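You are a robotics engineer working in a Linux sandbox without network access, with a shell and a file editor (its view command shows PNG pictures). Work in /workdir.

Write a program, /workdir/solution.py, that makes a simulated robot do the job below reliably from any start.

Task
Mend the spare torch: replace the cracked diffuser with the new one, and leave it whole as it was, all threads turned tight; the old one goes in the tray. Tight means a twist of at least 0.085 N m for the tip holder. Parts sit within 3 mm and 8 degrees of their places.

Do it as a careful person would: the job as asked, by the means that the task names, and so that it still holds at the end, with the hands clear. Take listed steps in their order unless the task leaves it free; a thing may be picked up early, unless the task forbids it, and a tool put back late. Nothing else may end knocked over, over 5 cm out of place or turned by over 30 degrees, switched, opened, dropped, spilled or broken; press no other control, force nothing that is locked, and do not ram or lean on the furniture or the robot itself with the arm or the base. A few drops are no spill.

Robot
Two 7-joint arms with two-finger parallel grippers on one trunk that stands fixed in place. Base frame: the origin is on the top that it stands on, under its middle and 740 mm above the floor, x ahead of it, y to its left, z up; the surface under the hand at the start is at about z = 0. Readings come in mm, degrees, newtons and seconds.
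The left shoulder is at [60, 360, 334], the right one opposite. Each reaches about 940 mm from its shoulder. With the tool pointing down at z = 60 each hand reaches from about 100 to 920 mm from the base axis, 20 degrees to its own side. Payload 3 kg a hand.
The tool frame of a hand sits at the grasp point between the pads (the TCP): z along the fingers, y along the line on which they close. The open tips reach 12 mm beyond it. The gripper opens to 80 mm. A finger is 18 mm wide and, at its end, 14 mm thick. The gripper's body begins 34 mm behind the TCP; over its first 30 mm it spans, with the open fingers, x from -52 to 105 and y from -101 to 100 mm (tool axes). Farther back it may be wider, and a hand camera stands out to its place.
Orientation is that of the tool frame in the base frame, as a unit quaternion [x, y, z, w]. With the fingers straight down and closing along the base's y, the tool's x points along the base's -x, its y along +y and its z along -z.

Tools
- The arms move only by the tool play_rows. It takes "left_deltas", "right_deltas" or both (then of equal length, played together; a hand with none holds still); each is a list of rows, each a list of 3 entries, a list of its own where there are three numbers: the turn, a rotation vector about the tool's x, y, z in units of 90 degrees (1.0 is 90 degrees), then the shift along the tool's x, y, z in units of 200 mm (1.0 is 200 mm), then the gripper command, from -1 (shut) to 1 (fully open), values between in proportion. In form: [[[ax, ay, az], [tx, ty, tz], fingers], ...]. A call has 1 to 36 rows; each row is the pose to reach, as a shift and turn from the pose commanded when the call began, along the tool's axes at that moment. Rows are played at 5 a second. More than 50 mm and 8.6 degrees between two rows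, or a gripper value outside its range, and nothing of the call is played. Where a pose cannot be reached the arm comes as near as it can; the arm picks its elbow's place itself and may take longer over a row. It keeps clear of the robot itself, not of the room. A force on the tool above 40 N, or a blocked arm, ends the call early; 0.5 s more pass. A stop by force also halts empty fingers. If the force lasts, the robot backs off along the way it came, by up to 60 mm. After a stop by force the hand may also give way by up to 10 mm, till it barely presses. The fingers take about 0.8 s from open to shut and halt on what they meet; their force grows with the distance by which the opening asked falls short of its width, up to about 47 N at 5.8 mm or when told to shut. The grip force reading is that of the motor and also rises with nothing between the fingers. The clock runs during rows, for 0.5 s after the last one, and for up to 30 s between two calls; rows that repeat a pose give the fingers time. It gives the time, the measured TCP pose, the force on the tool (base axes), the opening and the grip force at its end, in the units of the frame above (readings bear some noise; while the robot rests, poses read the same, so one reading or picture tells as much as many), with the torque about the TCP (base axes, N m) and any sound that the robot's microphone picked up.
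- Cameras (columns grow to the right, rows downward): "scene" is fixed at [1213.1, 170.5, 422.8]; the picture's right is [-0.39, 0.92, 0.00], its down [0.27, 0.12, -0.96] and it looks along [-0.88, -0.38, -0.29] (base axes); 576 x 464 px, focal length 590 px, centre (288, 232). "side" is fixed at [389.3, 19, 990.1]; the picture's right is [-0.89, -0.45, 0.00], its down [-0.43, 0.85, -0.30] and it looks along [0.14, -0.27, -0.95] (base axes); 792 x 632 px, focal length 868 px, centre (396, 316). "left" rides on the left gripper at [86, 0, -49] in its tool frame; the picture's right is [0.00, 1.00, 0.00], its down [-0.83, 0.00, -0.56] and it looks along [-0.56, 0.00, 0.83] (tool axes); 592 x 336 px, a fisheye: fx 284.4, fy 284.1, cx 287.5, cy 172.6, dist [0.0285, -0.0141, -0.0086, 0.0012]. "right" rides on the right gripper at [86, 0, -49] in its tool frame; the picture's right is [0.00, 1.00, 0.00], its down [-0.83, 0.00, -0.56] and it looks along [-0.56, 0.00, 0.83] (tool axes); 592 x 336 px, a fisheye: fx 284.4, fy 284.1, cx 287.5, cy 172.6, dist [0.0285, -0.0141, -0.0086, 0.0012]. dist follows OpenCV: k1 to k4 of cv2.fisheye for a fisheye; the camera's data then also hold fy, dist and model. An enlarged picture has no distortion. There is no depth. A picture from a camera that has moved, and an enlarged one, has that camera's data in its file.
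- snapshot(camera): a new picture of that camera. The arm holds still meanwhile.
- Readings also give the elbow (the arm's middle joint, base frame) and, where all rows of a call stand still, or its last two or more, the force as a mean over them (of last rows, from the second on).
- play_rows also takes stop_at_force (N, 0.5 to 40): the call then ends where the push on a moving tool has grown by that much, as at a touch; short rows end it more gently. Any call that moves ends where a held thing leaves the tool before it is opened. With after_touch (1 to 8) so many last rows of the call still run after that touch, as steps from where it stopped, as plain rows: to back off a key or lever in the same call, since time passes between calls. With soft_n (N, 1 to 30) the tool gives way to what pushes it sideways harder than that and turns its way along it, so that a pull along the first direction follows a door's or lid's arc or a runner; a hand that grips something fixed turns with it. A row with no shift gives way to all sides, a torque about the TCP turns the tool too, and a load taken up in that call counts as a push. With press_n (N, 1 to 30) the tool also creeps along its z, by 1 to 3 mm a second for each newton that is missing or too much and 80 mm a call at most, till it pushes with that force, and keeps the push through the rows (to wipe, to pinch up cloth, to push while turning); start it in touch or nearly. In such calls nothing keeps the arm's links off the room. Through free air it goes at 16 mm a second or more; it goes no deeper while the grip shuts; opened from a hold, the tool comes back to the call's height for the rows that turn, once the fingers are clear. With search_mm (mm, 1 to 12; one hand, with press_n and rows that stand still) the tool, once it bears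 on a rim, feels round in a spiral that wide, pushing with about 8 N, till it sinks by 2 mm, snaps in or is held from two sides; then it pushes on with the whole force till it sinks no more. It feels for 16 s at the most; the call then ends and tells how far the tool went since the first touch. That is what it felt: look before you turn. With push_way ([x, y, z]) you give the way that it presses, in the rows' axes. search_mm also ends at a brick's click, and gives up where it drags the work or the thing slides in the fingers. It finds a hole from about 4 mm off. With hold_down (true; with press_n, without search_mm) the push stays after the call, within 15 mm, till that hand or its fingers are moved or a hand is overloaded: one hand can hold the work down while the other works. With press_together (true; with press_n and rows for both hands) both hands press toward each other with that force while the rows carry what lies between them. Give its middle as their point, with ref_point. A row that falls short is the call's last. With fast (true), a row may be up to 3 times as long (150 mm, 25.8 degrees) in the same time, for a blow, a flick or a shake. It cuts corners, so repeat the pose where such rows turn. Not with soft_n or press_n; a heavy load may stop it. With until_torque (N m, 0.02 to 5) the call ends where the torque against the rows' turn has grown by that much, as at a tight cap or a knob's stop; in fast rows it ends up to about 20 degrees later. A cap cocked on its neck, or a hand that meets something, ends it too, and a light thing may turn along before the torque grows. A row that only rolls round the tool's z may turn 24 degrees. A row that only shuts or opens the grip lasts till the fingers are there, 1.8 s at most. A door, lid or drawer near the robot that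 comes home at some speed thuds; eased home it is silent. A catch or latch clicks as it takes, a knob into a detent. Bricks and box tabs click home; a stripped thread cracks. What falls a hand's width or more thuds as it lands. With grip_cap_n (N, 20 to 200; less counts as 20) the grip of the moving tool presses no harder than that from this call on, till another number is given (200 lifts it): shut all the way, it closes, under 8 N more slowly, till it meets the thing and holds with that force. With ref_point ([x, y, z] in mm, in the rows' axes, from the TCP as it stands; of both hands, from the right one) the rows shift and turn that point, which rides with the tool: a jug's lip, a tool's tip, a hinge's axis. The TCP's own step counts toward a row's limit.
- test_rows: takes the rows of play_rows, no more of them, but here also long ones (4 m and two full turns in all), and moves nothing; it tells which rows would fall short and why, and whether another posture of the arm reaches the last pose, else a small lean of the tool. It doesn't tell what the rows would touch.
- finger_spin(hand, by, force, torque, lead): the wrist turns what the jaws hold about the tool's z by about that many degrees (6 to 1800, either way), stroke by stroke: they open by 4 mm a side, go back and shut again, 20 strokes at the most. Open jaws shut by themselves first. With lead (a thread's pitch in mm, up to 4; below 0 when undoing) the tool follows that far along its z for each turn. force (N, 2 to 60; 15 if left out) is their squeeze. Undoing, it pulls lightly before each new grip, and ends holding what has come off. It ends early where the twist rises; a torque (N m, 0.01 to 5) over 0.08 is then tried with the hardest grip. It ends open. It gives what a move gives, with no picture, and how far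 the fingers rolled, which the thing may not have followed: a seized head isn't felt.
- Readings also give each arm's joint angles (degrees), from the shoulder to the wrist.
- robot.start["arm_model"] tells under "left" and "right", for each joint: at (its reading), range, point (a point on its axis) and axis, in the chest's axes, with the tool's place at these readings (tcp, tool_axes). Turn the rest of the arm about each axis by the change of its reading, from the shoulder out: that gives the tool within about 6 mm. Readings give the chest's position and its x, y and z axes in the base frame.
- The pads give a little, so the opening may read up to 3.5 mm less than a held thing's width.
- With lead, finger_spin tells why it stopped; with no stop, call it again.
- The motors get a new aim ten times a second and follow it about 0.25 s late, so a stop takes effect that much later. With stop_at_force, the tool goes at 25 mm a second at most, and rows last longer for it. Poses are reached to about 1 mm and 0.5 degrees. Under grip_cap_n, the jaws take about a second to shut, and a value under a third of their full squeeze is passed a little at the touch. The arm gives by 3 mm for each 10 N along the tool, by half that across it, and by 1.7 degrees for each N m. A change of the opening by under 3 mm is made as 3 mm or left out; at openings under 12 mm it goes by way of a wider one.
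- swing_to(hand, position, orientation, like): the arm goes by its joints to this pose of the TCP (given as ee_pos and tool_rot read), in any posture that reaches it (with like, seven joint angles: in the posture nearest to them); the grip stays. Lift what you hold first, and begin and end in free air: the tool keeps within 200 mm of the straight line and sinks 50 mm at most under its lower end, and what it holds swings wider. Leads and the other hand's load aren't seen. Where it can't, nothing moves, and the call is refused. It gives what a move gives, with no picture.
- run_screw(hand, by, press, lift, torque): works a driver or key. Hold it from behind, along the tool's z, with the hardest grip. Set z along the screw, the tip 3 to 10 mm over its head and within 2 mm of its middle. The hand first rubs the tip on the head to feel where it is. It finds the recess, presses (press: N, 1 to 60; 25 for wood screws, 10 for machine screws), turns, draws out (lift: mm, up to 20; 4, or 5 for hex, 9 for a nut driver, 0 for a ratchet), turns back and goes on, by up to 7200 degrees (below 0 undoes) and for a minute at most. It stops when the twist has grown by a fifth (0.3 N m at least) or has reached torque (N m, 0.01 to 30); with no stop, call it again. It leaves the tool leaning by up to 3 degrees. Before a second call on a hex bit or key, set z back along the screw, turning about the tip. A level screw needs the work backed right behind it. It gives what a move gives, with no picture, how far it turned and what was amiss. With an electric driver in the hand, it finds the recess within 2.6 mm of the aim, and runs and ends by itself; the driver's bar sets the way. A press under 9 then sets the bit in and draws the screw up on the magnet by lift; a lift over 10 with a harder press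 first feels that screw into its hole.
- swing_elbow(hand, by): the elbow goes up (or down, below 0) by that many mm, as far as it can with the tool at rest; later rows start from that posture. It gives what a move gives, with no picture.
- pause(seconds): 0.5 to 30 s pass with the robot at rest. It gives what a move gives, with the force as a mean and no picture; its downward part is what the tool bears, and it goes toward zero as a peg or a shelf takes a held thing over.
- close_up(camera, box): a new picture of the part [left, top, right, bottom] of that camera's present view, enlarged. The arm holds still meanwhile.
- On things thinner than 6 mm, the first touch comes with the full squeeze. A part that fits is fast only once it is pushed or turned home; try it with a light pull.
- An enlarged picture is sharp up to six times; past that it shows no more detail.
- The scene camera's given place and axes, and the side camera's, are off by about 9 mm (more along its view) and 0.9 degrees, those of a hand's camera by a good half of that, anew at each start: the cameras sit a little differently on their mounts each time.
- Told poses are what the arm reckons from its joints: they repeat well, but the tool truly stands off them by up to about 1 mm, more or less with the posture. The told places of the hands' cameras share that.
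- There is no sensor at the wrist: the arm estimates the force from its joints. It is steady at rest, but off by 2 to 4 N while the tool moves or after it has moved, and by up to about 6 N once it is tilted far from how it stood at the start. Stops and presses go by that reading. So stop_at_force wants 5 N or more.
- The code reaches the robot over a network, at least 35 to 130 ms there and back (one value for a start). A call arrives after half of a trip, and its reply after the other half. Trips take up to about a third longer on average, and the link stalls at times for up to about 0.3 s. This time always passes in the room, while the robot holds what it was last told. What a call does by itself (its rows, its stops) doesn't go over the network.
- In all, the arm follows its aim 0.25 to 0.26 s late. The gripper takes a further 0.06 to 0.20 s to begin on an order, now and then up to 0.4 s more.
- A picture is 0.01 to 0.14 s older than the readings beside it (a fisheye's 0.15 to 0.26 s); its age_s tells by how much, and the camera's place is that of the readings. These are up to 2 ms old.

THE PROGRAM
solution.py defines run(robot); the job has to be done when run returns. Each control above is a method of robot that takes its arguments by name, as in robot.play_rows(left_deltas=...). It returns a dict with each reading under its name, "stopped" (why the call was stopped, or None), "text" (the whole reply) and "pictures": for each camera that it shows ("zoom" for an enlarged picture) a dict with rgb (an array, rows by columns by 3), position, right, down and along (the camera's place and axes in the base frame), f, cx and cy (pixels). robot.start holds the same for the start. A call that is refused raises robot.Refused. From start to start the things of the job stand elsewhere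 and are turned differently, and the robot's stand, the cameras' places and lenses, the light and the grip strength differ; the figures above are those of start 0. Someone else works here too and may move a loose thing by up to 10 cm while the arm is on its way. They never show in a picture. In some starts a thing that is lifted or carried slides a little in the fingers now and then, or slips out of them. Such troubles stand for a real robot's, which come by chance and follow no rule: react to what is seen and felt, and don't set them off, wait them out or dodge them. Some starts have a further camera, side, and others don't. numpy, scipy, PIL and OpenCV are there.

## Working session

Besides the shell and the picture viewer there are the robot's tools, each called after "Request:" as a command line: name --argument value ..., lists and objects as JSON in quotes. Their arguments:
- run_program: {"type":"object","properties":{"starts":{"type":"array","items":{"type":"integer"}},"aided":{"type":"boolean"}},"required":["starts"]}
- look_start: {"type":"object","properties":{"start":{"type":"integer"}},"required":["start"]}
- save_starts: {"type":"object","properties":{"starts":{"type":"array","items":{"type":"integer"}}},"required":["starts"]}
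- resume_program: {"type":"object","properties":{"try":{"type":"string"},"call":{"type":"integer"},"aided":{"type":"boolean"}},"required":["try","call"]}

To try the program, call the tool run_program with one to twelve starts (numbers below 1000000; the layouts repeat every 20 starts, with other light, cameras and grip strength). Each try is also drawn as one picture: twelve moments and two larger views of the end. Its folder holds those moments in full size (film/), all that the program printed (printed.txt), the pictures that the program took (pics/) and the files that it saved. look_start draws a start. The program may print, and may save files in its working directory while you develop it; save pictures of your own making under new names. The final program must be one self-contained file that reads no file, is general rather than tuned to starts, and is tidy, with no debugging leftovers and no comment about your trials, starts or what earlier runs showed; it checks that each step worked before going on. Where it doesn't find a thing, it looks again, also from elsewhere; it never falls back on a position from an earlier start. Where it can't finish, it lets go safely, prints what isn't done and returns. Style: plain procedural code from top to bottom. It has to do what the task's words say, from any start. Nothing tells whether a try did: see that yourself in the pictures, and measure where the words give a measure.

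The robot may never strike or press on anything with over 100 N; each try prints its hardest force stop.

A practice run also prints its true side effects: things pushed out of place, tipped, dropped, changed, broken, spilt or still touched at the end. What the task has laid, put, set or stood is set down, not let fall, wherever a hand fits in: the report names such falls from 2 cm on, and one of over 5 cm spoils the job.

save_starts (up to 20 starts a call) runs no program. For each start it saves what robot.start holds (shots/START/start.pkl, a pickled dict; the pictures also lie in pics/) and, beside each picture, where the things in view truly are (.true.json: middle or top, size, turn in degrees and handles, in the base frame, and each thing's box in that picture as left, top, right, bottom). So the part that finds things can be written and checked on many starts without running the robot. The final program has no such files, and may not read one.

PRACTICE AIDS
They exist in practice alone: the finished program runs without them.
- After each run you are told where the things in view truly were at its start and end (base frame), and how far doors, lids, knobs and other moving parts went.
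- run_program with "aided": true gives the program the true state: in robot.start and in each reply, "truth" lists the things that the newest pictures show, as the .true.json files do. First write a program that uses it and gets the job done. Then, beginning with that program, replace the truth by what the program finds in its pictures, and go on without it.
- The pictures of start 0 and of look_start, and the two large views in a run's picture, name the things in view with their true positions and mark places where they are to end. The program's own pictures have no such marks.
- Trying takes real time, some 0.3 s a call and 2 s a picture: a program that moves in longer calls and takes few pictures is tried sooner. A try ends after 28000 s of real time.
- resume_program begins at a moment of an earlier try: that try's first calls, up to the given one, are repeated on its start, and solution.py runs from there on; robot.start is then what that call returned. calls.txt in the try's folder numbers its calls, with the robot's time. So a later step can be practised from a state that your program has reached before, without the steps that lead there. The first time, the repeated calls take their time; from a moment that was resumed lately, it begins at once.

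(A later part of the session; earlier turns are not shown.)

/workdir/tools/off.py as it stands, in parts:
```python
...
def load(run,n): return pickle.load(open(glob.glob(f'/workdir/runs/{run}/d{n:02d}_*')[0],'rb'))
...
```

```bash
cd /workdir; cat src/e_look.py src/c_map.py
```

```text
def park_right_arm(robot):
    """Draws the right hand back and up, out of the left arm's way."""
    frame = Rotation.from_quat(robot.start['right_tool_rot']).as_matrix()
    shift = (np.array([300, -560, 480]) - robot.start['right_ee_pos']) @ frame
    count = int(np.linalg.norm(shift) / 35) + 1
    robot.play_rows(right_deltas=[[[0, 0, 0], (shift * k / count / 200).tolist(), 1] for k in range(1, count + 1)])


def look_for_torch(robot):
    """Looks over the table from high up, from one place after another, till the torch shows."""
    for x, y, yaw in ((450, 80, -90), (450, -80, -90), (620, 60, -90), (400, 200, 0), (500, -200, 0)):
        move(robot, np.array([x, y, 350.]), yaw, 0)
        found = find_torch(snapshot(robot))
        if found:
            world['plate'], world['torch'] = found
            return
    raise Unfinished('the torch was not found')


def calibrate_camera(robot):
    """Sights the nozzle's mouth from several poses, and solves for the camera's mount and the torch."""
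    length, seat = PARTS['nozzle']['length'], PARTS['nozzle']['seat']
    sightings = []
    for yaw, aside, height in ((-90, 0, 250), (-180, 0, 170), (-90, 0, 170), (0, 0, 170),
                               (-90, 40, 180), (-90, -40, 180), (-135, 0, 200), (-45, 0, 200)):
        foot = np.array([*world['torch'], seat])
        move(robot, foot + [aside, 0, height - seat], yaw, 0)
        span = 18 if sightings else 27
        view = close_up(robot, foot + length * UP, span + 14)
        (foot, frame), match = fit_part('mouth', [view], (foot, np.eye(3)), foot + length * UP,
                                        (span, span, 13.5, 0, 0, 0), (1, 1, 1, 1, 1, 0))
        if match > 0.75:
            top = foot + length * frame[:, 2]
            sightings.append((arm['place'], view['tool'], (top - view['eye']) @ view['tool'], frame[:, 2] @ view['tool']))
            world['torch'] = top[:2] if len(sightings) == 1 else world['torch']
        if len(sightings) == 6:
            break
    if len(sightings) < 5:
        raise Unfinished('the nozzle could not be measured')

    def misses(guess):
        shift, skew, top = guess[:3], turn(guess[3:6]), [*guess[6:], seat + length]
        return np.concatenate([[*(place + tool @ (CAMERA_PLACE + shift + skew @ ray) - top), *(57 * tool @ skew @ axis)[:2]]
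                               for place, tool, ray, axis in sightings] + [0.1 * guess[3:6]])

    solved = least_squares(misses, [0, 0, 0, 0, 0, 0, *world['torch']], loss='soft_l1', f_scale=0.5)
    if np.median(abs(solved.fun)) > 0.6:
        raise Unfinished('the sightings of the nozzle do not agree')
    world['mount'], world['torch'] = solved.x[:6], solved.x[6:]
    for part in ('nozzle', 'holder', 'old'):
        world['poses'][part] = (np.array([*world['torch'], PARTS[part]['seat']]), np.eye(3))


def overviews(robot, around):
    """Wide pictures of the table, each from another side."""
    for x, y, yaw in ((-30, 110, -90), (120, -20, -90), (-110, 0, 0), (60, 60, -180), (-120, -60, -90)):
        move(robot, np.array([*arm['place'][:2], max(arm['place'][2], 250)]))
        move(robot, np.array([around[0] + x, around[1] + y, 330]), yaw, 0)
        yield snapshot(robot)


def survey(robot):
    """Maps the table, and finds the tray and the likeliest place of the new diffuser."""
    views = []
    for view in overviews(robot, world['torch']):
        views.append(view)
        world['plate'] = find_box(view, 'blue', PLATE_TOP, PLATE_SIZE) or world['plate']
        world['tray'] = find_box(view, 'red', 0.7 * TRAY_TOP, TRAY_SIZE) or world['tray']
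        if len(views) > 1 and world['tray']:
            break
    else:
        raise Unfinished('the tray was not found')
    world['free'], world['heights'] = map_table(views, world['plate'], world['torch'], world['tray'])
    found = sorted((entry for view in views for entry in part_candidates(view, 'new', world['torch'])),
                   key=lambda entry: entry[0])
    if found:
        world['poses']['new'] = (np.array([*found[0][1], 0]), np.eye(3))


def on_torch(pose):
    return pose[0][2] > 45 and np.linalg.norm(pose[0][:2] - world['torch']) < 12


def standing(pose):
    return pose[1][2, 2] > 0.94


def middle_of(part, pose):
    return pose[0] + PARTS[part]['length'] / 2 * pose[1][:, 2]


def reversed_pose(part, pose):
    return pose[0] + PARTS[part]['length'] * pose[1][:, 2], pose[1] * [-1, 1, -1]


def floor_at(spot):
    if within(world['tray'], spot, -3):
        return TRAY_FLOOR
    return PLATE_TOP if within(world['plate'], spot) else 0


def look_on_torch(robot, part):
    """The part's likeliest pose on the torch, and how well it matched."""
    facts, spin = PARTS[part], part == 'holder'
    pose = (np.array([*world['torch'], facts['seat'] + 4.5]), np.eye(3))
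    arm['opening'] = 2 * facts['radius'] + 18
    travel(robot, np.array([*world['torch'], 175 if part == 'nozzle' else 160]), -90)
    centre = middle_of(part, pose) + 15 * UP * (part == 'nozzle')
    view = close_up(robot, centre, 0.35 * facts['length'] + 16)
    upright, match = fit_part(part, [view], pose, centre, (0, 0, 7.5, 0, 0, 30 * spin), (0.1, 0.1, 1, 0, 0, spin))
    if match < 0.85:
        pose = (pose[0] + 6 * UP, pose[1])
        askew, other = fit_part(part, [view], pose, centre, (3, 3, 13.5, 8, 8, 30 * spin), (1, 1, 1, 1, 1, spin))
        if other > match + 0.1 and on_torch(askew) and askew[0][2] > facts['seat'] - 2:
            return askew, other
    return upright, match * (upright[0][2] > facts['seat'] - 2)


def look_on_table(robot, part, spot):
    """The part's likeliest pose, standing or lying, near that spot, and how well it matched."""
    facts, spin, floor = PARTS[part], part == 'holder', floor_at(spot)
    arm['opening'] = 2 * facts['radius'] + 18
    yaw = yaw_choices(spot)[0]
    travel(robot, np.array([*spot, 165]), yaw)
    pose = (np.array([*spot, floor]), np.eye(3))
    centre = middle_of(part, pose)
    views = [close_up(robot, centre, 0.4 * facts['length'] + 32)]
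    upright, match = fit_part(part, views, pose, centre, (18, 18, 0, 0, 0, 30 * spin), (1, 1, 0, 0, 0, spin))
    if match > 0.75:
        return upright, match
    centre, frame = np.array([*spot, floor + facts['radius']]), turn([0, -90, 0])
    pose = (centre - facts['length'] / 2 * frame[:, 2], frame)
    lying, other = fit_part(part, views, pose, centre, (0, 15, 15, 180, 0, 0), (0.1, 1, 1, 1, 0.3, spin))
    if max(match, other) < 0.3:
        return upright, match
    centre = middle_of(part, lying if other > match else upright)
    travel(robot, np.array([*centre[:2], 165]), yaw + 90)
    views.insert(0, close_up(robot, centre, 0.7 * facts['length'] + 15))
    spans = (4.5, 3, 0.35 * facts['length'], 0, 16, 30 * spin)
    fits = [fit_part(part, views, end, middle_of(part, end), spans, (1, 1, 1, 1, 1, spin))
            for end in (lying, reversed_pose(part, lying))]
    fits.append(fit_part(part, views, upright, centre, (9, 9, 12, 0, 0, 30 * spin), (1, 1, 1, 0, 0, spin)))
    return max(fits, key=lambda fit: fit[1])


def look_again(robot, part, pose):
    """The part's pose on the table, measured anew from close by."""
    centre = middle_of(part, pose)
    view = close_up(robot, centre + 15 * UP * (part == 'nozzle' and standing(pose)), 0.4 * PARTS[part]['length'] + 18)
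    if standing(pose):
        pose, match = fit_part(part, [view], pose, centre, (6, 6, 0, 0, 0, 0), (1, 1, 0, 0, 0, part == 'holder'))
    else:
        match = fit_part(part, [view], pose, centre, (0,) * 6, (0.1,) * 6)[1] + 0.15
    if match < FAIR_MATCH:
        raise Setback(f"the {PARTS[part]['name']} is no longer where it was")
    return pose


def sightings_of(robot, part):
    """Looks for the part: where it was last, then at all that resembles it from several sides."""
    last = world['poses'][part]
    near = world['torch'] if last is None else middle_of(part, last)[:2]
    by_torch = np.linalg.norm(near - world['torch']) < 30
    if last is not None:
        yield look_on_torch(robot, part) if by_torch else look_on_table(robot, part, near)
    world['poses'][part] = None
    known = [middle_of(other, pose)[:2] for other, pose in world['poses'].items()
             if pose is not None and not on_torch(pose)]
    for view in overviews(robot, world['torch']):
        spots = [spot for rank, spot in part_candidates(view, part, near) if rank < 650
                 and all(np.linalg.norm(spot - other) > 15 for other in known)]
        for spot in spots[:3]:
            try:
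                yield look_on_table(robot, part, spot)
            except Setback as setback:
                recover(robot, setback)
    yield look_on_torch(robot, part)


def locate(robot, part):
    """The part's pose, from the first clear sighting or else from the best one."""
    pose, match = None, FAIR_MATCH
    for sighting in sightings_of(robot, part):
        if sighting[1] > match:
            pose, match = sighting
        if match > CLEAR_MATCH:
            break
    if pose is None:
        raise Unfinished(f"the {PARTS[part]['name']} was not found")
    world['poses'][part] = pose
    return pose


def look_in_hand(robot):
    """Measures how the held part sits in the fingers, and tells how far its foot has moved."""
    part, (foot, frame) = arm['holds'], arm['grip']
    length, spin = PARTS[part]['length'], part == 'holder'
    view = close_up(robot, arm['place'] + arm['frame'] @ (foot + min(0.4 * length, 30) * frame[:, 2]), 0.4 * length + 22)
    tool, place = view['tool'], arm['place']
    pose = (place + tool @ foot, tool @ frame)
    slide = min(0.55 * length, 27)
    best, match = fit_part(part, [view], pose, place, (0, 1.5, slide, 0, 0, 30 * spin), (0.1, 1, 1, 0.2, 0, spin))
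    if match < 0.8:
        turned, other = fit_part(part, [view], pose, place, (4.5, 0, slide, 0, 32, 16 * spin), (1, 1, 1, 0.3, 1, spin))
        if other > match + 0.08:
            best, match = turned, other
    if match < 0.4:
        return np.inf
    arm['grip'] = ((best[0] - place) @ tool, tool.T @ best[1])
    return np.linalg.norm(arm['grip'][0] - foot)
def top_view(view, colour, height):
    """A picture's likeness to a colour, laid onto the grid at that height."""
    points = np.dstack([GRID, np.full(GRID.shape[:2], height)])
    values, inside = sample(colour_map(view['rgb'], colour), project(view, points))
    return values * inside * (unit(points - view['eye']) @ view['axes'][:, 2] > 0.4)


def disc(radius):
    return cv2.getStructuringElement(cv2.MORPH_ELLIPSE, (2 * int(radius / CELL) + 1,) * 2)


def distance_to(mask):
    return CELL * cv2.distanceTransform((~mask).astype(np.uint8), cv2.DIST_L2, 5)


def patches(likeness, bridge, smallest, largest):
    """Masks of the connected patches with an area (mm2) in the given range."""
    mask = cv2.morphologyEx((likeness > 0.5).astype(np.uint8), cv2.MORPH_CLOSE, disc(bridge))
    _, labels, stats, _ = cv2.connectedComponentsWithStats(mask)
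    areas = stats[:, cv2.CC_STAT_AREA] * CELL ** 2
    return [labels == k for k in range(1, len(areas)) if smallest <= areas[k] <= largest]


def mat_around(mask, mat):
    """The share of mat in a band round the patch."""
    mask = mask.astype(np.uint8)
    return mat[cv2.dilate(mask, disc(14)) > cv2.dilate(mask, disc(6))].mean()


def bounding_box(mask):
    """Middle, unit axes (the long one first) and sizes of the smallest rectangle round a patch."""
    middle, sizes, angle = cv2.minAreaRect(GRID[mask].astype(np.float32))
    axes = turn([0, 0, angle])[:2, :2].T
    order = np.argsort(sizes)[::-1]
    return np.array(middle), axes[order], np.array(sizes)[order]


def within(box, points, margin=0):
    middle, axes, sizes = box
    return (abs((points - middle) @ axes.T) <= sizes / 2 + margin).all(-1)


def find_box(view, colour, height, sizes):
    """The patch of that colour and size which lies on the mat, or None."""
    mat, found = top_view(view, 'mat', height), []
    for mask in patches(top_view(view, colour, height), 16, 0.5 * np.prod(sizes), 1.6 * np.prod(sizes)):
        box = bounding_box(mask)
        found.append((mat_around(mask, mat) - abs(np.log(box[2] / sizes)).sum(), box))
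    score, box = max(found, key=lambda entry: entry[0], default=(0, None))
    return box if score > 0.1 else None


def find_torch(view):
    """The blue plate's box and the place of the copper nozzle above it, or None."""
    plate = find_box(view, 'blue', PLATE_TOP, PLATE_SIZE)
    if plate is None:
        return None
    heights = PARTS['nozzle']['seat'] + np.linspace(0, PARTS['nozzle']['length'], 8)
    copper = np.mean([top_view(view, 'copper', height) for height in heights], 0)
    copper = cv2.GaussianBlur(copper, (0, 0), 8 / CELL) * within(plate, GRID, 5)
    return (plate, GRID.reshape(-1, 2)[copper.argmax()]) if copper.max() > 0.4 else None


def part_candidates(view, part, near):
    """Patches that may be the part, each as (rank, spot on the table), the likeliest first."""
    area = 2 * PARTS[part]['radius'] * PARTS[part]['length']
    mat, found = top_view(view, 'mat', 0), []
    for mask in patches(top_view(view, PARTS[part]['colour'], 0), 3, 0.2 * area, 3.5 * area):
        spot = GRID[mask].mean(0)
        spot += (view['eye'][:2] - spot) * PARTS[part]['length'] / 3 / view['eye'][2]
        found.append((np.linalg.norm(spot - near) + 400 * (1 - mat_around(mask, mat)), spot))
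    return sorted(found, key=lambda entry: entry[0])


def map_table(views, plate, torch, tray):
    """The free mat, and how high the things on the table may be, the tray and loose parts aside.

    A thing is taken to rise steeply from the edge that faces the torch, as a propped-up leaflet does.
    """
    free = (np.max([top_view(view, 'mat', 0) for view in views], 0) > 0.5).astype(np.uint8)
    free = cv2.morphologyEx(cv2.morphologyEx(free, cv2.MORPH_OPEN, disc(4)), cv2.MORPH_CLOSE, disc(4))
    free = max(patches(free, 0, 0, np.inf), key=np.sum)
    paper = np.min([top_view(view, 'paper', 0) for view in views], 0) > 0.5
    paper = cv2.morphologyEx(paper.astype(np.uint8), cv2.MORPH_OPEN, disc(8)) > 0
    taken = ~free & (within(bounding_box(free), GRID, -12) | paper) & ~within(tray, GRID, 12)
    taken = np.any(patches(taken, 0, 900, np.inf), 0)
    taken = (taken & ~within(plate, GRID, 8)).T.astype(np.float32)
    rays = [sample(taken, (GRID + d * unit(torch - GRID) - GRID[0, 0]) / CELL)[0] > 0.5 for d in range(0, 170, 4)]
    heights = rays[0] * (4 + 1.6 * 4 * np.cumprod(rays, 0).sum(0))
    heights[within(plate, GRID, 2)] = PLATE_TOP
    heights[within((torch + 60 * unit(plate[0] - torch), plate[1], CLAMP_SIZE), GRID)] = CLAMP_TOP
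    return free, heights.astype(np.float32)
```

```bash
cd /workdir; cat src/b_fit.py; cat tools/build.sh tools/dev_tail.py tools/x_cycle.py tools/x_p.py tools/x_drop.py tools/lg.sh tools/ed.py
```

```text
def unit(v):
    return v / np.maximum(np.linalg.norm(v, axis=-1, keepdims=True), 1e-9)


def turn(degrees):
    """Rotation matrices from rotation vectors given in degrees."""
    return Rotation.from_rotvec(np.radians(degrees)).as_matrix()


def project(view, points):
    """Pixel positions of points given in the base frame."""
    x, y, z = np.moveaxis((points - view['eye']) @ view['axes'], -1, 0)
    if view['dist'] is None:
        scale = 1 / np.maximum(z, 1e-3)
    else:
        radius = np.hypot(x, y) + 1e-9
        angle = np.minimum(np.arctan2(radius, z), 1.4)
        scale = angle * np.polyval([*view['dist'][::-1], 1], angle ** 2) / radius
    return np.stack([x * scale, y * scale], -1) * view['focal'] + view['centre']


def sample(image, pixels):
    """Interpolated image values at the pixels, and which of these lie in the picture."""
    height, width = image.shape[:2]
    flat = pixels.reshape(-1, 2).astype(np.float32)
    padded = np.resize(flat, (len(flat) // 1024 + 1, 1024, 2))
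    values = cv2.remap(image, padded, None, cv2.INTER_LINEAR, borderMode=cv2.BORDER_REPLICATE)
    values = values.reshape(-1, *image.shape[2:])[:len(flat)]
    inside = ((pixels >= 1) & (pixels <= [width - 2, height - 2])).all(-1)
    return values.reshape(pixels.shape[:-1] + image.shape[2:]), inside


def ramp(value, low, high):
    return np.clip((value - low) / (high - low), 0, 1)


def colour_map(rgb, colour):
    """How much each pixel looks like the named colour, from 0 to 1."""
    r, g, b = np.moveaxis(np.log(cv2.GaussianBlur(rgb.astype(np.float32), (0, 0), 0.8) + 3), -1, 0)
    if colour == 'mat':
        return ramp(g - np.maximum(r, b), 0.05, 0.13) * ramp(g - b, 0.75, 0.6)
    if colour == 'blue':
        return ramp(b - r, 0.25, 0.4) * ramp(b - g, 0.0, 0.1)
    if colour == 'red':
        return ramp(r - g, 0.7, 0.9) * ramp(g - b, 0.45, 0.3)
    if colour == 'copper':
        return ramp(r - b, 0.3, 0.6) * ramp(g - b, 0.1, 0.3) * ramp(r - g, -0.25, -0.1)
    if colour == 'brown':
        return ramp(r - g, -0.02, 0.08) * ramp(r - g, 0.6, 0.45) * ramp(g, 4.8, 4.5)
    neutral = ramp(abs(r - g), 0.18, 0.1) * ramp(abs(b - g), 0.28, 0.18)
    return neutral * (ramp(g, 4.8, 5.0) if colour == 'paper' else ramp(g, 3.8, 4.15))


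def round_part(profile, bores, hexagon=(0, 0)):
    """Edge samples of a turned part: its flanks, its rims and the edges of a hexagonal foot.

    profile holds (height, radius) from the bottom up, bores the bore radii of the bottom and
    top faces (None: no such face), hexagon the foot's height and half its width across flats.
    A fixed edge is a point, its tangent, its outward way and the normals of its two faces.
    """
    up = np.array([0., 0., 1.])
    flanks, fixed = [], []
    hex_height, half = hexagon
    for (h0, r0), (h1, r1) in zip(profile, profile[1:]):
        for share in (np.arange(int((h1 - h0) / 1.5)) + 0.5) / max(int((h1 - h0) / 1.5), 1):
            flanks += [(h0 + share * (h1 - h0), r0 + share * (r1 - r0), (r1 - r0) / (h1 - h0), side)
                       for side in (-1, 1)]
    for (height, radius), bore, face in zip((profile[0], profile[-1]), bores, (-up, up)):
        for angle in np.linspace(0, 360, 0 if bore is None else int(4 * radius), endpoint=False):
            out, along = turn(angle * up)[:, :2].T
            fixed.append((radius * out + height * up, along, out + face, out, face))
            if bore:
                fixed.append((bore * out + height * up, along, face - out, face, face))
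    for angle in range(30, 390, 60) if hex_height else ():
        out, along = turn(angle * up)[:, :2].T
        beside = turn((angle + 60) * up)[:, 0]
        for share in np.linspace(0.12, 0.88, 6):
            spot = half * (out + (2 * share - 1) * along / 3 ** 0.5)
            fixed.append((spot, along, out - up, out, -up))
            fixed.append((spot + hex_height * up, along, out + up, out, out))
            fixed.append((half * (out + along / 3 ** 0.5) + share * hex_height * up, up,
                          out + beside, out, beside))
    return {'flanks': np.array(flanks).T, 'fixed': np.array(fixed).transpose(1, 0, 2)}


def outline(part, feet, frames, eye):
    """Edge points, their outward normals and their visibility for many poses of a part."""
    eyes = np.einsum('nij,ni->nj', frames, eye - feet)
    height, radius, slope, side = SHAPES[part]['flanks']
    cosine = (radius + slope * (eyes[:, 2:] - height)) / (np.hypot(eyes[:, :1], eyes[:, 1:2]) + 1e-6)
    angle = np.arctan2(eyes[:, 1:2], eyes[:, :1]) + side * np.arccos(np.clip(cosine, -1, 1))
    x, y, one = np.cos(angle), np.sin(angle), np.ones_like(angle)
    spots, tangents, outward, face_a, face_b = SHAPES[part]['fixed']
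    rays = eyes[:, None] - spots
    across = np.cross(tangents, rays)
    across *= np.sign((across * outward).sum(-1, keepdims=True))
    points = np.concatenate([np.stack([radius * x, radius * y, height * one], -1), spots + 0 * rays], 1)
    normals = unit(np.concatenate([np.stack([x, y, -slope * one], -1), across], 1))
    facing = np.maximum((unit(rays) * face_a).sum(-1), (unit(rays) * face_b).sum(-1)) > 0.03
    back = frames.transpose(0, 2, 1)
    return points @ back + feet[:, None], normals @ back, np.concatenate([abs(cosine) < 0.95, facing], 1)


def nearest_on_axis(pose, point):
    foot, frame = pose
    return foot + (point - foot) @ frame[:, 2] * frame[:, 2]


def displaced(pose, pivot, steps):
    """The pose after each step: shifts along the part's own axes, and turns about the pivot."""
    foot, frame = pose
    pivot = nearest_on_axis(pose, pivot)
    frames = frame @ turn(steps[:, 3:])
    slide = (foot - pivot) @ frame[:, 2] + steps[:, 2:3]
    return pivot + steps[:, :2] @ frame[:, :2].T + slide * frames[:, :, 2], frames


def smoothed(view, part, blur):
    """Log colours, blurred by so many mm, with the nearness of the part's colour as a fourth channel."""
    scale = view['pixels_per_mm']
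    likeness = cv2.GaussianBlur(colour_map(view['rgb'], PARTS[part]['colour']), (0, 0), 0.3 * scale)
    likeness = cv2.dilate(likeness, cv2.getStructuringElement(cv2.MORPH_ELLIPSE, (2 * int(scale) + 3,) * 2))
    layers = np.dstack([np.log(view['rgb'].astype(np.float32) + 20), likeness])
    return cv2.GaussianBlur(layers, (0, 0), max(blur * scale, 0.6))


def edge_support(inner, outer):
    contrast = np.linalg.norm(inner[..., :3] - outer[..., :3], axis=-1)
    return contrast / (contrast + 0.15) * (0.15 + 0.85 * inner[..., 3])


def coarse_poses(part, view, pose, pivot, spans, count=14):
    """The best distinct poses on a grid within the spans (three shifts, three turns)."""
    pitch = np.array([1.5] * 3 + [min(8, 300 / PARTS[part]['length'])] * 3)
    ranges = [np.arange(-(span // gap), span // gap + 1) * gap for span, gap in zip(spans, pitch)]
    steps = np.array(list(itertools.product(*ranges)))
    image = smoothed(view, part, 0.6)
    scores = []
    for chunk in np.array_split(steps, len(steps) // 1500 + 1):
        points, normals, visible = outline(part, *displaced(pose, pivot, chunk), view['eye'])
        inner, inside = sample(image, project(view, points - normals))
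        outer, _ = sample(image, project(view, points + normals))
        scores.append(((edge_support(inner, outer) - 0.2) * visible * inside).sum(1))
    ranked = steps[np.argsort(-np.concatenate(scores))]
    best = [np.zeros(6)]
    while len(ranked) and len(best) < count:
        best.append(ranked[0])
        ranked = ranked[abs((ranked - ranked[0]) / pitch).max(1) > 2.5]
    feet, frames = displaced(pose, pivot, np.array(best))
    return list(zip(feet, frames))


def edge_offsets(part, view, image, pose, reach):
    """For each visible edge point: its index, normal, distance to the picture's edge, and strength."""
    points, normals, visible = (a[0] for a in outline(part, pose[0][None], pose[1][None], view['eye']))
    offsets = np.arange(-reach - 0.3, reach + 0.31, 0.05)
    lines = points[:, None] + offsets[:, None] * normals[:, None]
    tangents = unit(np.cross(normals, view['eye'] - points))[:, None]
    values, inside = sample(image, project(view, np.array([lines + d * tangents for d in (-.5, -.25, 0, .25, .5)])))
    values, inside = values.mean(0), inside.all(0)
    offsets = offsets[6:-6]
    slope = np.linalg.norm(values[:, 8:-4, :3] - values[:, 4:-8, :3], axis=-1)
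    support = edge_support(values[:, :-12], values[:, 12:])
    best = np.argmax(slope * (0.15 + values[:, :-12, 3]) * (1 - 0.5 * (offsets / reach) ** 2), 1)
    index = np.flatnonzero(visible & inside.all(1))
    return index, points[index], normals[index], offsets[best[index]], support[index, best[index]]


def refine_pose(part, views, images, pose, pivot, freedom):
    """Draws the model's edges onto the pictures' edges. Gives the pose and the share that matched.

    Flanks that a pose hides by pointing at the camera count as doubtful, so that hiding them does not pay.
    """
    for reach in (1.6, 1.6, 1.2, 0.8, 0.5, 0.5):
        found = [edge_offsets(part, view, image, pose, reach)[1:] for view, image in zip(views, images)]
        points, normals, offsets, support = (np.concatenate(column) for column in zip(*found))
        if len(points) < 20:
            return pose, 0.0
        levers = np.radians(np.cross(points - nearest_on_axis(pose, pivot), normals))
        slopes = np.hstack([normals @ pose[1], levers @ pose[1]]) * freedom
        step, weights = np.zeros(6), support
        for _ in range(6):
            step = np.linalg.solve(slopes.T * weights @ slopes + 0.02 * np.eye(6), slopes.T * weights @ offsets)
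            misses = offsets - slopes @ step
            weights = support / (1 + (misses / (0.25 * reach)) ** 2)
        feet, frames = displaced(pose, pivot, (step * freedom)[None])
        pose = feet[0], frames[0]
    flanks = SHAPES[part]['flanks'].shape[1]
    end_on = sum((~outline(part, feet, frames, view['eye'])[2][0, :flanks]).sum() for view in views)
    matched = ramp(abs(misses), 0.35, 0.05) * ramp(support, 0.1, 0.3)
    return pose, float((matched.sum() + 0.4 * end_on) / (len(matched) + end_on))


def fit_part(part, views, pose, pivot, spans, freedom):
    """Searches round the pose in the first view, then refines in all. Gives pose and match."""
    images = [smoothed(view, part, 0.1) for view in views]
    fits = [refine_pose(part, views, images, start, pivot, np.array(freedom, float))
            for start in coarse_poses(part, views[0], pose, pivot, spans)]
    return max(fits, key=lambda fit: fit[1])


SHAPES = {
    'nozzle': round_part([(0, 12.5), (60, 12.5), (84, 10)], (11, 8)),
    'mouth': round_part([(82, 10.2), (84, 10)], (None, 8)),
    'holder': round_part([(18, 4), (33, 4), (40, 2.2)], (None, 0), hexagon=(12, 7)),
    'old': round_part([(0, 9), (24, 9)], (4.5, 4.5)),
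    'new': round_part([(0, 9), (24, 9)], (4.5, 4.5)),
}
#!/bin/bash
cd /workdir; cat src/a_head.py src/b_fit.py <(printf '\n\n') src/c_map.py src/d_arm.py src/e_look.py src/f_job.py > clean.py
if [ "$1" = clean ]; then cp clean.py solution.py; else cat clean.py tools/dev_tail.py "$@" > solution.py; fi
python -m py_compile solution.py && wc -l clean.py


# ---------------- development hooks ----------------
import pickle, time as _time, traceback
np.set_printoptions(precision=2, suppress=True, linewidth=220)
_log=open('log.txt','w'); _n={'pic':0,'call':0,'t':0,'truth':{}}
def _say(*a): print(*a,file=_log,flush=True)
class _Proxy:
    def __init__(s,r): s._r=r; s.start=r.start; s.Refused=r.Refused
    def __getattr__(s,name):
        f=getattr(s._r,name)
        def call(**kw):
            if '_HOOK' in globals(): _HOOK(s._r,name,kw)
            r=f(**kw); _n['call']+=1
            for t in r.get('truth',[]): _n['truth'][t['name']]=t
            o={k:v for k,v in kw.items() if 'deltas' not in k and k not in('hand','box','camera')}
            extra=[l for l in r['text'].split('\n') if l and not l.startswith(('left_','right_','t:','chest','left joints allow','stops so far','stopped in','right joints allow'))]
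            if 'left_ee_pos' in r and name!='pause':
                R=Rotation.from_quat(r['left_tool_rot']).as_matrix(); _n['t']=r['t']
                _say(f"  #{_n['call']} {name} t={r['t']} p={r['left_ee_pos']} yaw={np.degrees(np.arctan2(-R[0,1],R[1,1])):.1f} z={R[:2,2]*57.3} F={r['left_wrist_force']} Tz={r['left_wrist_torque'][2]} o={r['left_opening']} g={r['left_finger_force']} q={np.array(r['left_joint angles']).round().astype(int).tolist()}",o or '',str(r['stopped'] or '')[:110],[e[:160] for e in extra] or '')
            elif name=='test_rows': _say('  test',r['text'][:400].replace('\n',' | '))
            elif name=='pause' and extra: _say('  pause',extra)
            return r
        return call
def _trace(name):
    f=globals()[name]
    def g(*a,**k):
        _say(f"> {name}",[x for x in a[1:] if isinstance(x,str)],f"t={_n['t']} call={_n['call']}")
        r=f(*a,**k)
        if name in('locate',): _say('< locate',a[1],r[0],r[1][:,2])
        if name=='look_in_hand': _say('< in hand',arm['grip'][0],'lean %.1f moved %.1f'%(lean_in_hand(arm['grip'][1][:,2]),r))
        if name=='calibrate_camera': _say('< mount',world['mount'],world['torch'])
        if name=='tighten': _say('< tight',r)
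        if name=='survey': pickle.dump(world,open('world.pkl','wb'))
        return r
    globals()[name]=g
for _f in 'locate look_in_hand calibrate_camera survey pick_up set_down insert push_home screw_down tighten recover take_off put_on release'.split(): _trace(_f)
_fit=fit_part
def fit_part(part,views,pose,pivot,spans,freedom):
    t=_time.process_time(); r=_fit(part,views,pose,pivot,spans,freedom); _n['pic']+=1
    v=views[0]; im=v['rgb'].copy(); P,N,vis=outline(part,r[0][0][None],r[0][1][None],v['eye'])
    for u in project(v,P[0][vis[0]]):
        if abs(u).max()<5000: cv2.circle(im,(int(u[0]*16),int(u[1]*16)),24,(0,255,255),-1,cv2.LINE_AA,4)
    cv2.imwrite(f"f{_n['pic']:03d}_{part}.jpg",im[...,::-1])
    pickle.dump((part,[{**w,'rgb':cv2.imencode('.png',w['rgb'])[1]} for w in views],pose,pivot,spans,freedom,r),open(f"f{_n['pic']:03d}_{part}.pkl",'wb'))
    _say(f"   fit{_n['pic']:03d} {part} {tuple(spans)} -> {r[0][0]} ax {r[0][1][:2,2]*57.3} spin {np.degrees(np.arctan2(r[0][1][1,0],r[0][1][0,0]))%60:.1f} match {r[1]:.2f} ({_time.process_time()-t:.1f}s)")
    return r
_snap=snapshot
def snapshot(robot):
    v=_snap(robot); _n['pic']+=1; pickle.dump(v,open(f"f{_n['pic']:03d}_wide.pkl",'wb')); cv2.imwrite(f"f{_n['pic']:03d}_wide.jpg",v['rgb'][...,::-1]); _say(f"   wide{_n['pic']:03d}"); return v
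_run=run
def run(robot):
    try: _run(_Proxy(robot))
    except Exception: _say(traceback.format_exc()); raise

# practice: cycle one part off and on with the fingers opened on the way
_C={'at':None,'n':0}
def _HOOK(r,name,kw):
    if name=='play_rows' and arm.get('holds') and _C['at'] is not None and 'left_deltas' in kw and len(kw)==1:
        rows=kw['left_deltas']
        if np.linalg.norm(rows[-1][1])*200<8: return
        if _C['n']==_C['at']:
            k=int(_C['rng'].integers(int(len(rows)*0.75) if _C['n']==0 else 0,len(rows))); last=rows[k]
            op=(arm['gap']+9)/40-1
            kw['left_deltas']=rows[:k+1]+[[last[0],last[1],op]]*3+[[last[0],last[1],-1]]*5
            _C['at']=None; _say(f"  PRACTICE DROP of {arm['holds']} call {_C['n']} row {k}/{len(rows)}")
        _C['n']+=1
def _run(robot):
    arm.update({'holds': None, 'grip': None, 'opening': 80.0, 'tilt asked': 0, 'snapped': False})
    world.update(mount=np.zeros(6), tray=None, poses=dict.fromkeys(('nozzle', 'holder', 'old', 'new')), blocked=[], tried=[])
    note(robot.start); _C['rng']=rng=np.random.default_rng(int(robot.start['pictures']['left']['rgb'].sum()))
    park_right_arm(robot); look_for_torch(robot); calibrate_camera(robot); survey(robot); locate(robot,'new')
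    try:
        for part in _BEFORE: take_off(robot,part)
        for k in range(_CYCLES):
            _C.update(at=int(rng.choice([0,1,1,1,1,2])),n=0); t0=_n['t']
            take_off(robot,_PART); p=world['poses'][_PART]
            print(f'cycle {k}: off at',middle_of(_PART,p).round(),'axis',p[1][:,2].round(2))
            put_on(robot,_PART); world['tried'].clear()
            print(f'cycle {k}: on, {_n["t"]-t0:.0f} s, truth',_n['truth'].get(_TRUE,{}).get('centre'))
    except (Unfinished,Setback) as e: print('FAILED',e)
    stand_clear(robot)
_BEFORE,_PART,_TRUE,_CYCLES=(),'nozzle','gas nozzle',4

_D={'rng':None,'stage':None,'n':0,'plan':{}}
_DROP_P={'take_off':0.3,'put_on':0.6}
for _f in ('take_off','put_on'):
    def _mk(name,f):
        def g(robot,part):
            if _D['rng'] is None: _D['rng']=np.random.default_rng(int(abs(robot.start['left_ee_pos'][0]*10+robot.start['pictures']['left']['rgb'].sum())))
            rng=_D['rng']; _D['n']=0; _D['at']=int(rng.integers(0,3 if name=='put_on' else 3)) if rng.random()<_DROP_P[name] else None
            return f(robot,part)
        return g
    globals()[_f]=_mk(_f,globals()[_f])
def _HOOK(r,name,kw):
    if name=='play_rows' and arm.get('holds') and _D.get('at') is not None and 'left_deltas' in kw and len(kw)==1:
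        rows=kw['left_deltas']
        if np.linalg.norm(rows[-1][1])*200<8: return
        if _D['n']==_D['at']:
            k=int(_D['rng'].integers(len(rows)//2 if _D['n']==0 else 0,len(rows))); last=rows[k]
            op=(arm['gap']+9)/40-1
            kw['left_deltas']=rows[:k+1]+[[last[0],last[1],op]]*3+[[last[0],last[1],-1]]*5
            _D['at']=None; _say(f"  PRACTICE DROP of {arm['holds']} call {_D['n']} row {k}/{len(rows)}"); print('practice drop',arm['holds'])
        _D['n']+=1
#!/bin/bash
# lg.sh run from-pattern count
awk -v pat="$2" '$0~pat{f=1} f' /workdir/runs/$1/log.txt | sed 's/ q=\[[^]]*\]//; s/.push_way.: \[[^]]*\]//; s/; the commanded pose[^[]*//; s/ (left hand)//; s/the force on the tool changed by as much as was asked/TOUCH/; s/play_rows //; s/ Tz=[^ ]*//; s/{.stop_at_force.: \(.\)}/saf\1/' | cut -c1-${4:-210} | head -${3:-60}
def sub(p,a,b):
    s=open(p).read(); assert s.count(a)==1,(p,a,s.count(a)); open(p,'w').write(s.replace(a,b))
def subfn(p,name,new):
    s=open(p).read(); i=s.index(f'def {name}('); j=s.find('\n\n\n',i); j=len(s) if j<0 else j+1
    open(p,'w').write(s[:i]+new.strip('\n')+'\n'+s[j:])
A,B,C,D,E,F=['/workdir/src/'+n+'.py' for n in 'a_head b_fit c_map d_arm e_look f_job'.split()]
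```

```bash
cd /workdir; for s in 30 5 9 11 15 0; do echo "=== $s"; cat runs/021_start$s/printed.txt | cut -c1-160 | head -40; grep -n -i "above 40\|force on the tool\b.*40\|blocked\|overload" runs/021_start$s/log.txt | sed 's/ q=\[[^]]*\]//' | cut -c1-260 | head; done
```

```text
=== 30
Setback: the gas nozzle slipped out of the fingers.
cycle 0: off at [428. -81.  12.] axis [ 0.79 -0.62  0.01]
Setback: the fingers met something on the way to the gas nozzle.
Traceback (most recent call last):
  File "solution.py", line 1080, in put_on
    pick_up(robot, part, pose)
    ~~~~~~~^^^^^^^^^^^^^^^^^^^
  File "solution.py", line 1158, in g
    r=f(*a,**k)
  File "solution.py", line 868, in pick_up
    pose = reach_for(robot, part, pose)
  File "solution.py", line 832, in reach_for
    raise Setback(f"the fingers met something on the way to the {PARTS[part]['name']}")
<run_path>.Setback: the fingers met something on the way to the gas nozzle

During handling of the above exception, another exception occurred:

Traceback (most recent call last):
  File "solution.py", line 1182, in run
    try: _run(_Proxy(robot))
         ~~~~^^^^^^^^^^^^^^^
  File "solution.py", line 1208, in _run
    put_on(robot,_PART); world['tried'].clear()
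    ~~~~~~^^^^^^^^^^^^^
  File "solution.py", line 1158, in g
    r=f(*a,**k)
  File "solution.py", line 1091, in put_on
    recover(robot, setback)
    ~~~~~~~^^^^^^^^^^^^^^^^
  File "solution.py", line 1158, in g
    r=f(*a,**k)
  File "solution.py", line 1034, in recover
    set_fingers(robot, max(arm['opening'], arm['gap'] + 10 * (arm['opening'] == 0)))
    ~~~~~~~~~~~^^^^^^^^^^^^^^^^^^^^^^^^^^^^^^^^^^^^^^^^^^^^^^^^^^^^^^^^^^^^^^^^^^^^^
  File "solution.py", line 392, in set_fingers
    play(robot, [row()] * 2, **options)
1:  #1 play_rows t=2.9 p=[637.2, 205.4, 365.4] yaw=-0.0 z=[0. 0.] F=[-1.6, -0.2, -0.5] Tz=-0.07 o=80.1 g=0.2  stopped in row 12 (right hand): the force on the tool passed its limit at 40 N (the readings are from after th 
=== 5
Setback: the gas nozzle slipped out of the fingers.
cycle 0: off at [286. -86.  42.] axis [0. 0. 1.]
cycle 0: on, 118 s, truth [425.0, -90.0, 97.0]
Setback: the gas nozzle slipped out of the fingers.
cycle 1: off at [ 358. -103.   12.] axis [ 0.28 -0.96  0.01]
Setback: the gas nozzle cannot be held upright over the torch with this grip.
Setback: the gas nozzle cannot be held upright over the torch with this grip.
cycle 1: on, 269 s, truth [425.0, -90.0, 96.0]
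Setback: the gas nozzle slipped out of the fingers.
cycle 2: off at [286. -85.  42.] axis [0. 0. 1.]
cycle 2: on, 118 s, truth [425.0, -91.0, 96.0]
Setback: the gas nozzle slipped out of the fingers.
cycle 3: off at [312. -50.  12.] axis [ 0.6   0.8  -0.01]
Setback: the gas nozzle cannot be held upright over the torch with this grip.
Setback: the gas nozzle cannot be held upright over the torch with this grip.
cycle 3: on, 270 s, truth [425.0, -90.0, 96.0]
=== 9
Setback: the gas nozzle slipped out of the fingers.
cycle 0: off at [ 285. -100.   12.] axis [-0.78 -0.62  0.01]
Setback: the gas nozzle cannot be held upright over the torch with this grip.
Setback: the gas nozzle cannot be held upright over the torch with this grip.
cycle 0: on, 272 s, truth [476.0, -40.0, 96.0]
Setback: the hand did not get where it was sent.
cycle 1: off at [371. -40.  42.] axis [0. 0. 1.]
cycle 1: on, 108 s, truth [474.0, -40.0, 96.0]
Setback: the gas nozzle slipped out of the fingers.
cycle 2: off at [368. -42.  42.] axis [0. 0. 1.]
cycle 2: on, 133 s, truth [474.0, -41.0, 97.0]
Setback: the gas nozzle slipped out of the fingers.
cycle 3: off at [ 408. -129.   12.] axis [ 1.   -0.01 -0.01]
Setback: the hand met something on its way down.
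Setback: the fingers met something on the way to the gas nozzle.
Setback: the hand met something on its way down.
Setback: the hand met something on its way down.
Setback: the hand met something on its way down.
Setback: the fingers met something on the way to the gas nozzle.
Setback: the hand met something on its way down.
Setback: the hand met something on its way down.
Setback: the hand met something on its way down.
Setback: the fingers met something on the way to the gas nozzle.
Setback: the fingers met something on the way to the gas nozzle.
Setback: the hand met something on its way down.
Setback: the fingers met something on the way to the gas nozzle.
Setback: the fingers met something on the way to the gas nozzle.
cycle 3: on, 898 s, truth [475.0, -40.0, 97.0]
Setback: the hand did not get where it was sent.
Setback: the hand did not get where it was sent.
Setback: the hand did not get where it was sent.
Setback: the hand did not get where it was sent.
Setback: the hand did not get where it was sent.
=== 11
Setback: the gas nozzle slipped out of the fingers.
cycle 0: off at [322. -98.  42.] axis [0. 0. 1.]
cycle 0: on, 120 s, truth [425.0, -41.0, 96.0]
Setback: the gas nozzle slipped out of the fingers.
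cycle 1: off at [321. -96.  42.] axis [0. 0. 1.]
cycle 1: on, 94 s, truth [425.0, -40.0, 96.0]
Setback: the gas nozzle slipped out of the fingers.
cycle 2: off at [222. -89.  12.] axis [-0.56 -0.83  0.03]
cycle 2: on, 196 s, truth [425.0, -40.0, 96.0]
Setback: the gas nozzle slipped out of the fingers.
cycle 3: off at [333. -30.  11.] axis [-0.02  1.   -0.02]
Setback: the gas nozzle cannot be held upright over the torch with this grip.
Setback: the gas nozzle cannot be held upright over the torch with this grip.
Setback: the gas nozzle is no longer where it was.
Setback: the gas nozzle cannot be held upright over the torch with this grip.
Setback: the gas nozzle cannot be held upright over the torch with this grip.
cycle 3: on, 442 s, truth [425.0, -40.0, 96.0]
1:  #1 play_rows t=2.7 p=[565.9, 168.5, 389.4] yaw=0.1 z=[0.11 0.  ] F=[0.5, -0.4, -0.3] Tz=-0.01 o=79.9 g=0.0  stopped in row 11 (right hand): the force on the tool passed its limit at 40 N (the readings are from after th 
=== 15
Setback: the gas nozzle slipped out of the fingers.
cycle 0: off at [525. -44.  12.] axis [ 0.1  -0.99  0.01]
Setback: the gas nozzle cannot be held upright over the torch with this grip.
Setback: the gas nozzle cannot be held upright over the torch with this grip.
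Setback: the gas nozzle cannot be held upright over the torch with this grip.
Setback: the gas nozzle cannot be held upright over the torch with this grip.
Setback: the gas nozzle cannot be held upright over the torch with this grip.
Setback: the gas nozzle cannot be held upright over the torch with this grip.
Setback: the gas nozzle cannot be held upright over the torch with this grip.
Setback: the gas nozzle cannot be held upright over the torch with this grip.
Setback: the gas nozzle cannot be held upright over the torch with this grip.
Setback: the gas nozzle cannot be held upright over the torch with this grip.
Setback: the gas nozzle cannot be held upright over the torch with this grip.
Setback: the gas nozzle cannot be held upright over the torch with this grip.
Setback: the gas nozzle cannot be held upright over the torch with this grip.
Setback: the gas nozzle cannot be held upright over the torch with this grip.
Setback: the gas nozzle cannot be held upright over the torch with this grip.
Setback: the gas nozzle cannot be held upright over the torch with this grip.
Setback: the gas nozzle cannot be held upright over the torch with this grip.
Setback: the gas nozzle cannot be held upright over the torch with this grip.
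Setback: the gas nozzle cannot be held upright over the torch with this grip.
Setback: the gas nozzle cannot be held upright over the torch with this grip.
Setback: the gas nozzle cannot be held upright over the torch with this grip.
Setback: the gas nozzle cannot be held upright over the torch with this grip.
Setback: the gas nozzle cannot be held upright over the torch with this grip.
Setback: the gas nozzle cannot be held upright over the torch with this grip.
FAILED the gas nozzle could not be put on
1:  #1 play_rows t=2.6 p=[480.3, 70.5, 412.2] yaw=-0.0 z=[0. 0.] F=[1.1, 0.0, 1.0] Tz=0.03 o=80.0 g=0.1  stopped in row 9 (right hand): the force on the tool passed its limit at 40 N (the readings are from after the 
=== 0
Setback: the gas nozzle slipped out of the fingers.
cycle 0: off at [ 389. -310.   13.] axis [-0.99 -0.12 -0.01]
Setback: the gas nozzle cannot be held upright over the torch with this grip.
Setback: the gas nozzle cannot be held upright over the torch with this grip.
cycle 0: on, 255 s, truth [425.0, -191.0, 96.0]
Setback: the gas nozzle slipped out of the fingers.
cycle 1: off at [ 320. -334.   12.] axis [-0.7   0.71 -0.01]
cycle 1: on, 197 s, truth [425.0, -190.0, 96.0]
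Setback: the gas nozzle slipped out of the fingers.
Setback: the hand did not get where it was sent.
Setback: the hand did not get where it was sent.
Setback: the hand did not get where it was sent.
Setback: the hand did not get where it was sent.
Setback: the hand did not get where it was sent.
Setback: the hand did not get where it was sent.
FAILED the gas nozzle was not found
```

```bash
cd /workdir; grep -n -A8 "def park_right_arm" tools/fallback_018.py; for s in 30 5 9 11 15 0; do head -2 runs/021_start$s/log.txt | cut -c1-600; head -3 runs/021_start$s/calls.txt | cut -c1-400; done; ls runs/021_start30 | grep -v "^f[0-9]"; ls runs/021_start30/film
```

```text
538:def park_right_arm(robot):
539-    """Draws the right hand back and up, out of the left arm's way."""
540-    frame = Rotation.from_quat(robot.start['right_tool_rot']).as_matrix()
541-    shift = (np.array([330, -400, 480]) - robot.start['right_ee_pos']) @ frame
542-    count = int(np.linalg.norm(shift) / 35) + 1
543-    robot.play_rows(right_deltas=[[[0, 0, 0], (shift * k / count / 200).tolist(), 1] for k in range(1, count + 1)])
544-
545-
546-def look_for_torch(robot):
  #1 play_rows t=2.9 p=[637.2, 205.4, 365.4] yaw=-0.0 z=[0. 0.] F=[-1.6, -0.2, -0.5] Tz=-0.07 o=80.1 g=0.2 q=[11, 7, 5, 104, -1, 68, 15]  stopped in row 12 (right hand): the force on the tool passed its limit at 40 N (the readings are from after th 
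  #2 play_rows t=6.5 p=[449.3, 80.2, 349.5] yaw=-90.1 z=[ 0.08 -0.08] F=[-0.7, -0.9, 0.0] Tz=0.1 o=80.1 g=0.0 q=[22, -13, 13, 130, 3, 62, -57]   
1 2.9 s play_rows
2 6.5 s play_rows
3 7.7 s pause
  #1 play_rows t=2.4 p=[625.5, 153.5, 388.1] yaw=-0.0 z=[0. 0.] F=[-0.6, 0.8, -0.6] Tz=0.0 o=79.9 g=0.1 q=[15, 8, 6, 101, -1, 72, 21]  stopped in row 10 (right hand): the force on the tool passed its limit at 48 N (the readings are from after th 
  #2 play_rows t=6.0 p=[450.2, 79.1, 349.8] yaw=-90.0 z=[ 0.08 -0.24] F=[-0.1, 0.7, -1.1] Tz=0.01 o=79.9 g=0.1 q=[24, -12, 12, 130, 3, 62, -57]   
1 2.4 s play_rows
2 6.0 s play_rows
3 7.1 s pause
  #1 play_rows t=2.7 p=[494.1, 206.4, 343.3] yaw=-0.0 z=[-0.11  0.  ] F=[0.1, 2.2, -0.1] Tz=0.15 o=79.9 g=0.0 q=[10, -16, 9, 134, 3, 62, 17]  stopped in row 11 (right hand): the force on the tool passed its limit at 46 N (the readings are from after th 
  #2 play_rows t=6.3 p=[449.6, 79.1, 350.6] yaw=-90.2 z=[0. 0.] F=[2.5, 0.6, -1.5] Tz=0.03 o=79.9 g=0.1 q=[26, -12, 10, 130, 2, 63, -56]   
1 2.7 s play_rows
2 6.3 s play_rows
3 7.3 s pause
  #1 play_rows t=2.7 p=[565.9, 168.5, 389.4] yaw=0.1 z=[0.11 0.  ] F=[0.5, -0.4, -0.3] Tz=-0.01 o=79.9 g=0.0 q=[15, -3, 6, 114, 0, 69, 21]  stopped in row 11 (right hand): the force on the tool passed its limit at 40 N (the readings are from after th 
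  #2 play_rows t=6.3 p=[449.4, 79.4, 350.0] yaw=-90.0 z=[-0.24  0.08] F=[1.8, 0.6, 1.1] Tz=0.09 o=79.9 g=0.0 q=[27, -12, 9, 130, 2, 63, -56]   
1 2.7 s play_rows
2 6.3 s play_rows
3 7.4 s pause
  #1 play_rows t=2.6 p=[480.3, 70.5, 412.2] yaw=-0.0 z=[0. 0.] F=[1.1, 0.0, 1.0] Tz=0.03 o=80.0 g=0.1 q=[27, -9, 7, 117, 1, 72, 34]  stopped in row 9 (right hand): the force on the tool passed its limit at 40 N (the readings are from after the 
  #2 play_rows t=6.1 p=[450.5, 80.1, 350.1] yaw=-90.2 z=[0.   0.16] F=[0.4, -0.5, 1.3] Tz=0.02 o=80.0 g=0.1 q=[34, -12, 2, 130, 0, 63, -55]   
1 2.6 s play_rows
2 6.1 s play_rows
3 7.2 s pause
  #1 play_rows t=2.6 p=[481.9, 56.8, 392.4] yaw=-0.0 z=[0. 0.] F=[-0.1, 0.2, -0.1] Tz=-0.04 o=79.9 g=0.1 q=[30, -7, 5, 118, 1, 69, 35]   
  #2 play_rows t=6.2 p=[450.1, 79.4, 350.2] yaw=-89.8 z=[-0.08  0.08] F=[1.5, 0.0, 0.4] Tz=-0.05 o=79.9 g=0.1 q=[36, -12, 0, 130, 0, 63, -54]   
1 2.6 s play_rows
2 6.2 s play_rows
3 7.2 s pause
calls.txt
film
film.png
log.txt
pics
printed.txt
solution.py
world.pkl
00_0s.png
01_12s.png
02_23s.png
03_42s.png
04_55s.png
05_66s.png
06_77s.png
07_89s.png
08_119s.png
09_156s.png
10_181s.png
11_197s.png
```

```bash
cd /workdir; python - <<'E'
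import pickle,glob,numpy as np
for d in sorted(glob.glob('shots/*'),key=lambda s:int(s.split('/')[1])):
    s=pickle.load(open(d+'/start.pkl','rb'))
    print(d,s['left_ee_pos'],s['right_ee_pos'],s['right_elbow'],s['right_joint angles'])
E
```

```text
shots/0 [481.9, 56.9, 392.4] [464.0, -357.1, 327.4] [1.9, -357.0, 655.1] [-0.9, -24.8, 1.3, 144.9, 0.6, 59.9, -0.2]
shots/1 [567.7, 125.6, 416.3] [543.6, -315.5, 411.4] [66.8, -353.1, 659.9] [0.3, -13.4, 4.5, 121.7, 1.1, 71.7, 4.3]
shots/2 [673.9, 148.4, 345.0] [542.5, -268.9, 330.6] [88.0, -350.0, 658.8] [5.1, -9.5, 5.4, 129.7, 1.0, 59.8, 9.8]
shots/3 [649.0, 157.2, 334.8] [455.2, -291.1, 380.5] [-14.9, -360.0, 652.1] [4.7, -27.9, 4.6, 139.4, 2.3, 68.5, 7.8]
shots/4 [592.2, 181.2, 348.4] [494.6, -280.1, 330.4] [40.0, -355.0, 660.0] [5.2, -18.1, 4.9, 138.3, 1.8, 59.7, 9.0]
shots/5 [625.5, 154.2, 388.4] [492.1, -321.2, 342.3] [27.9, -354.3, 659.0] [0.4, -20.2, 4.4, 138.5, 1.7, 61.7, 3.7]
shots/6 [565.9, 213.8, 381.8] [543.0, -348.7, 379.2] [69.9, -359.1, 660.2] [1.1, -13.0, 0.2, 126.0, 0.0, 67.1, 1.3]
shots/7 [635.5, 163.2, 399.4] [516.3, -316.2, 319.1] [61.0, -354.0, 661.0] [0.8, -14.5, 4.5, 136.6, 1.3, 57.9, 4.4]
shots/8 [547.5, 160.2, 333.6] [581.8, -246.2, 316.2] [133.0, -343.1, 652.1] [7.8, -1.3, 4.4, 122.6, 0.2, 58.8, 12.2]
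shots/9 [494.1, 206.8, 343.6] [531.2, -206.2, 317.7] [96.0, -344.0, 658.1] [12.5, -7.9, 5.4, 129.9, 0.9, 58.1, 17.3]
shots/10 [558.6, 163.8, 388.8] [470.8, -270.2, 379.0] [3.9, -355.0, 656.0] [4.9, -24.3, 6.7, 136.6, 2.9, 67.6, 10.0]
shots/11 [565.9, 168.6, 389.8] [607.0, -250.5, 366.1] [143.2, -344.0, 649.9] [6.5, 0.4, 4.8, 113.0, 0.0, 66.7, 11.3]
shots/12 [508.3, 127.5, 414.6] [541.2, -360.8, 341.2] [77.2, -358.9, 660.1] [-0.7, -11.7, 0.6, 130.4, 0.2, 61.3, -0.3]
shots/13 [493.0, 150.4, 388.0] [553.3, -366.3, 346.8] [86.9, -360.1, 658.9] [-0.9, -9.8, 0.1, 127.5, 0.1, 62.4, -0.7]
shots/14 [670.7, 180.9, 410.8] [563.7, -338.0, 318.5] [106.1, -358.0, 656.8] [1.9, -6.5, 0.6, 128.2, 0.1, 58.2, 2.5]
shots/15 [480.3, 70.6, 412.3] [482.8, -331.2, 418.8] [4.1, -354.8, 656.0] [-0.3, -24.5, 3.6, 131.0, 1.5, 73.5, 2.5]
shots/16 [573.7, 112.2, 399.7] [528.3, -298.8, 401.3] [54.1, -353.9, 660.9] [2.6, -15.5, 4.4, 125.2, 1.2, 70.3, 6.4]
shots/17 [509.5, 169.0, 411.0] [522.3, -267.0, 362.1] [59.9, -353.1, 661.1] [5.9, -14.5, 5.2, 130.0, 1.5, 64.3, 10.3]
shots/18 [569.6, 35.9, 317.4] [413.0, -390.5, 368.6] [-62.1, -357.0, 637.0] [-2.7, -36.5, -1.9, 147.6, -1.2, 68.9, -3.9]
shots/19 [562.2, 169.3, 338.0] [622.8, -315.0, 333.9] [158.0, -352.1, 646.1] [4.1, 2.8, 0.4, 114.8, 0.0, 62.4, 4.6]
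```

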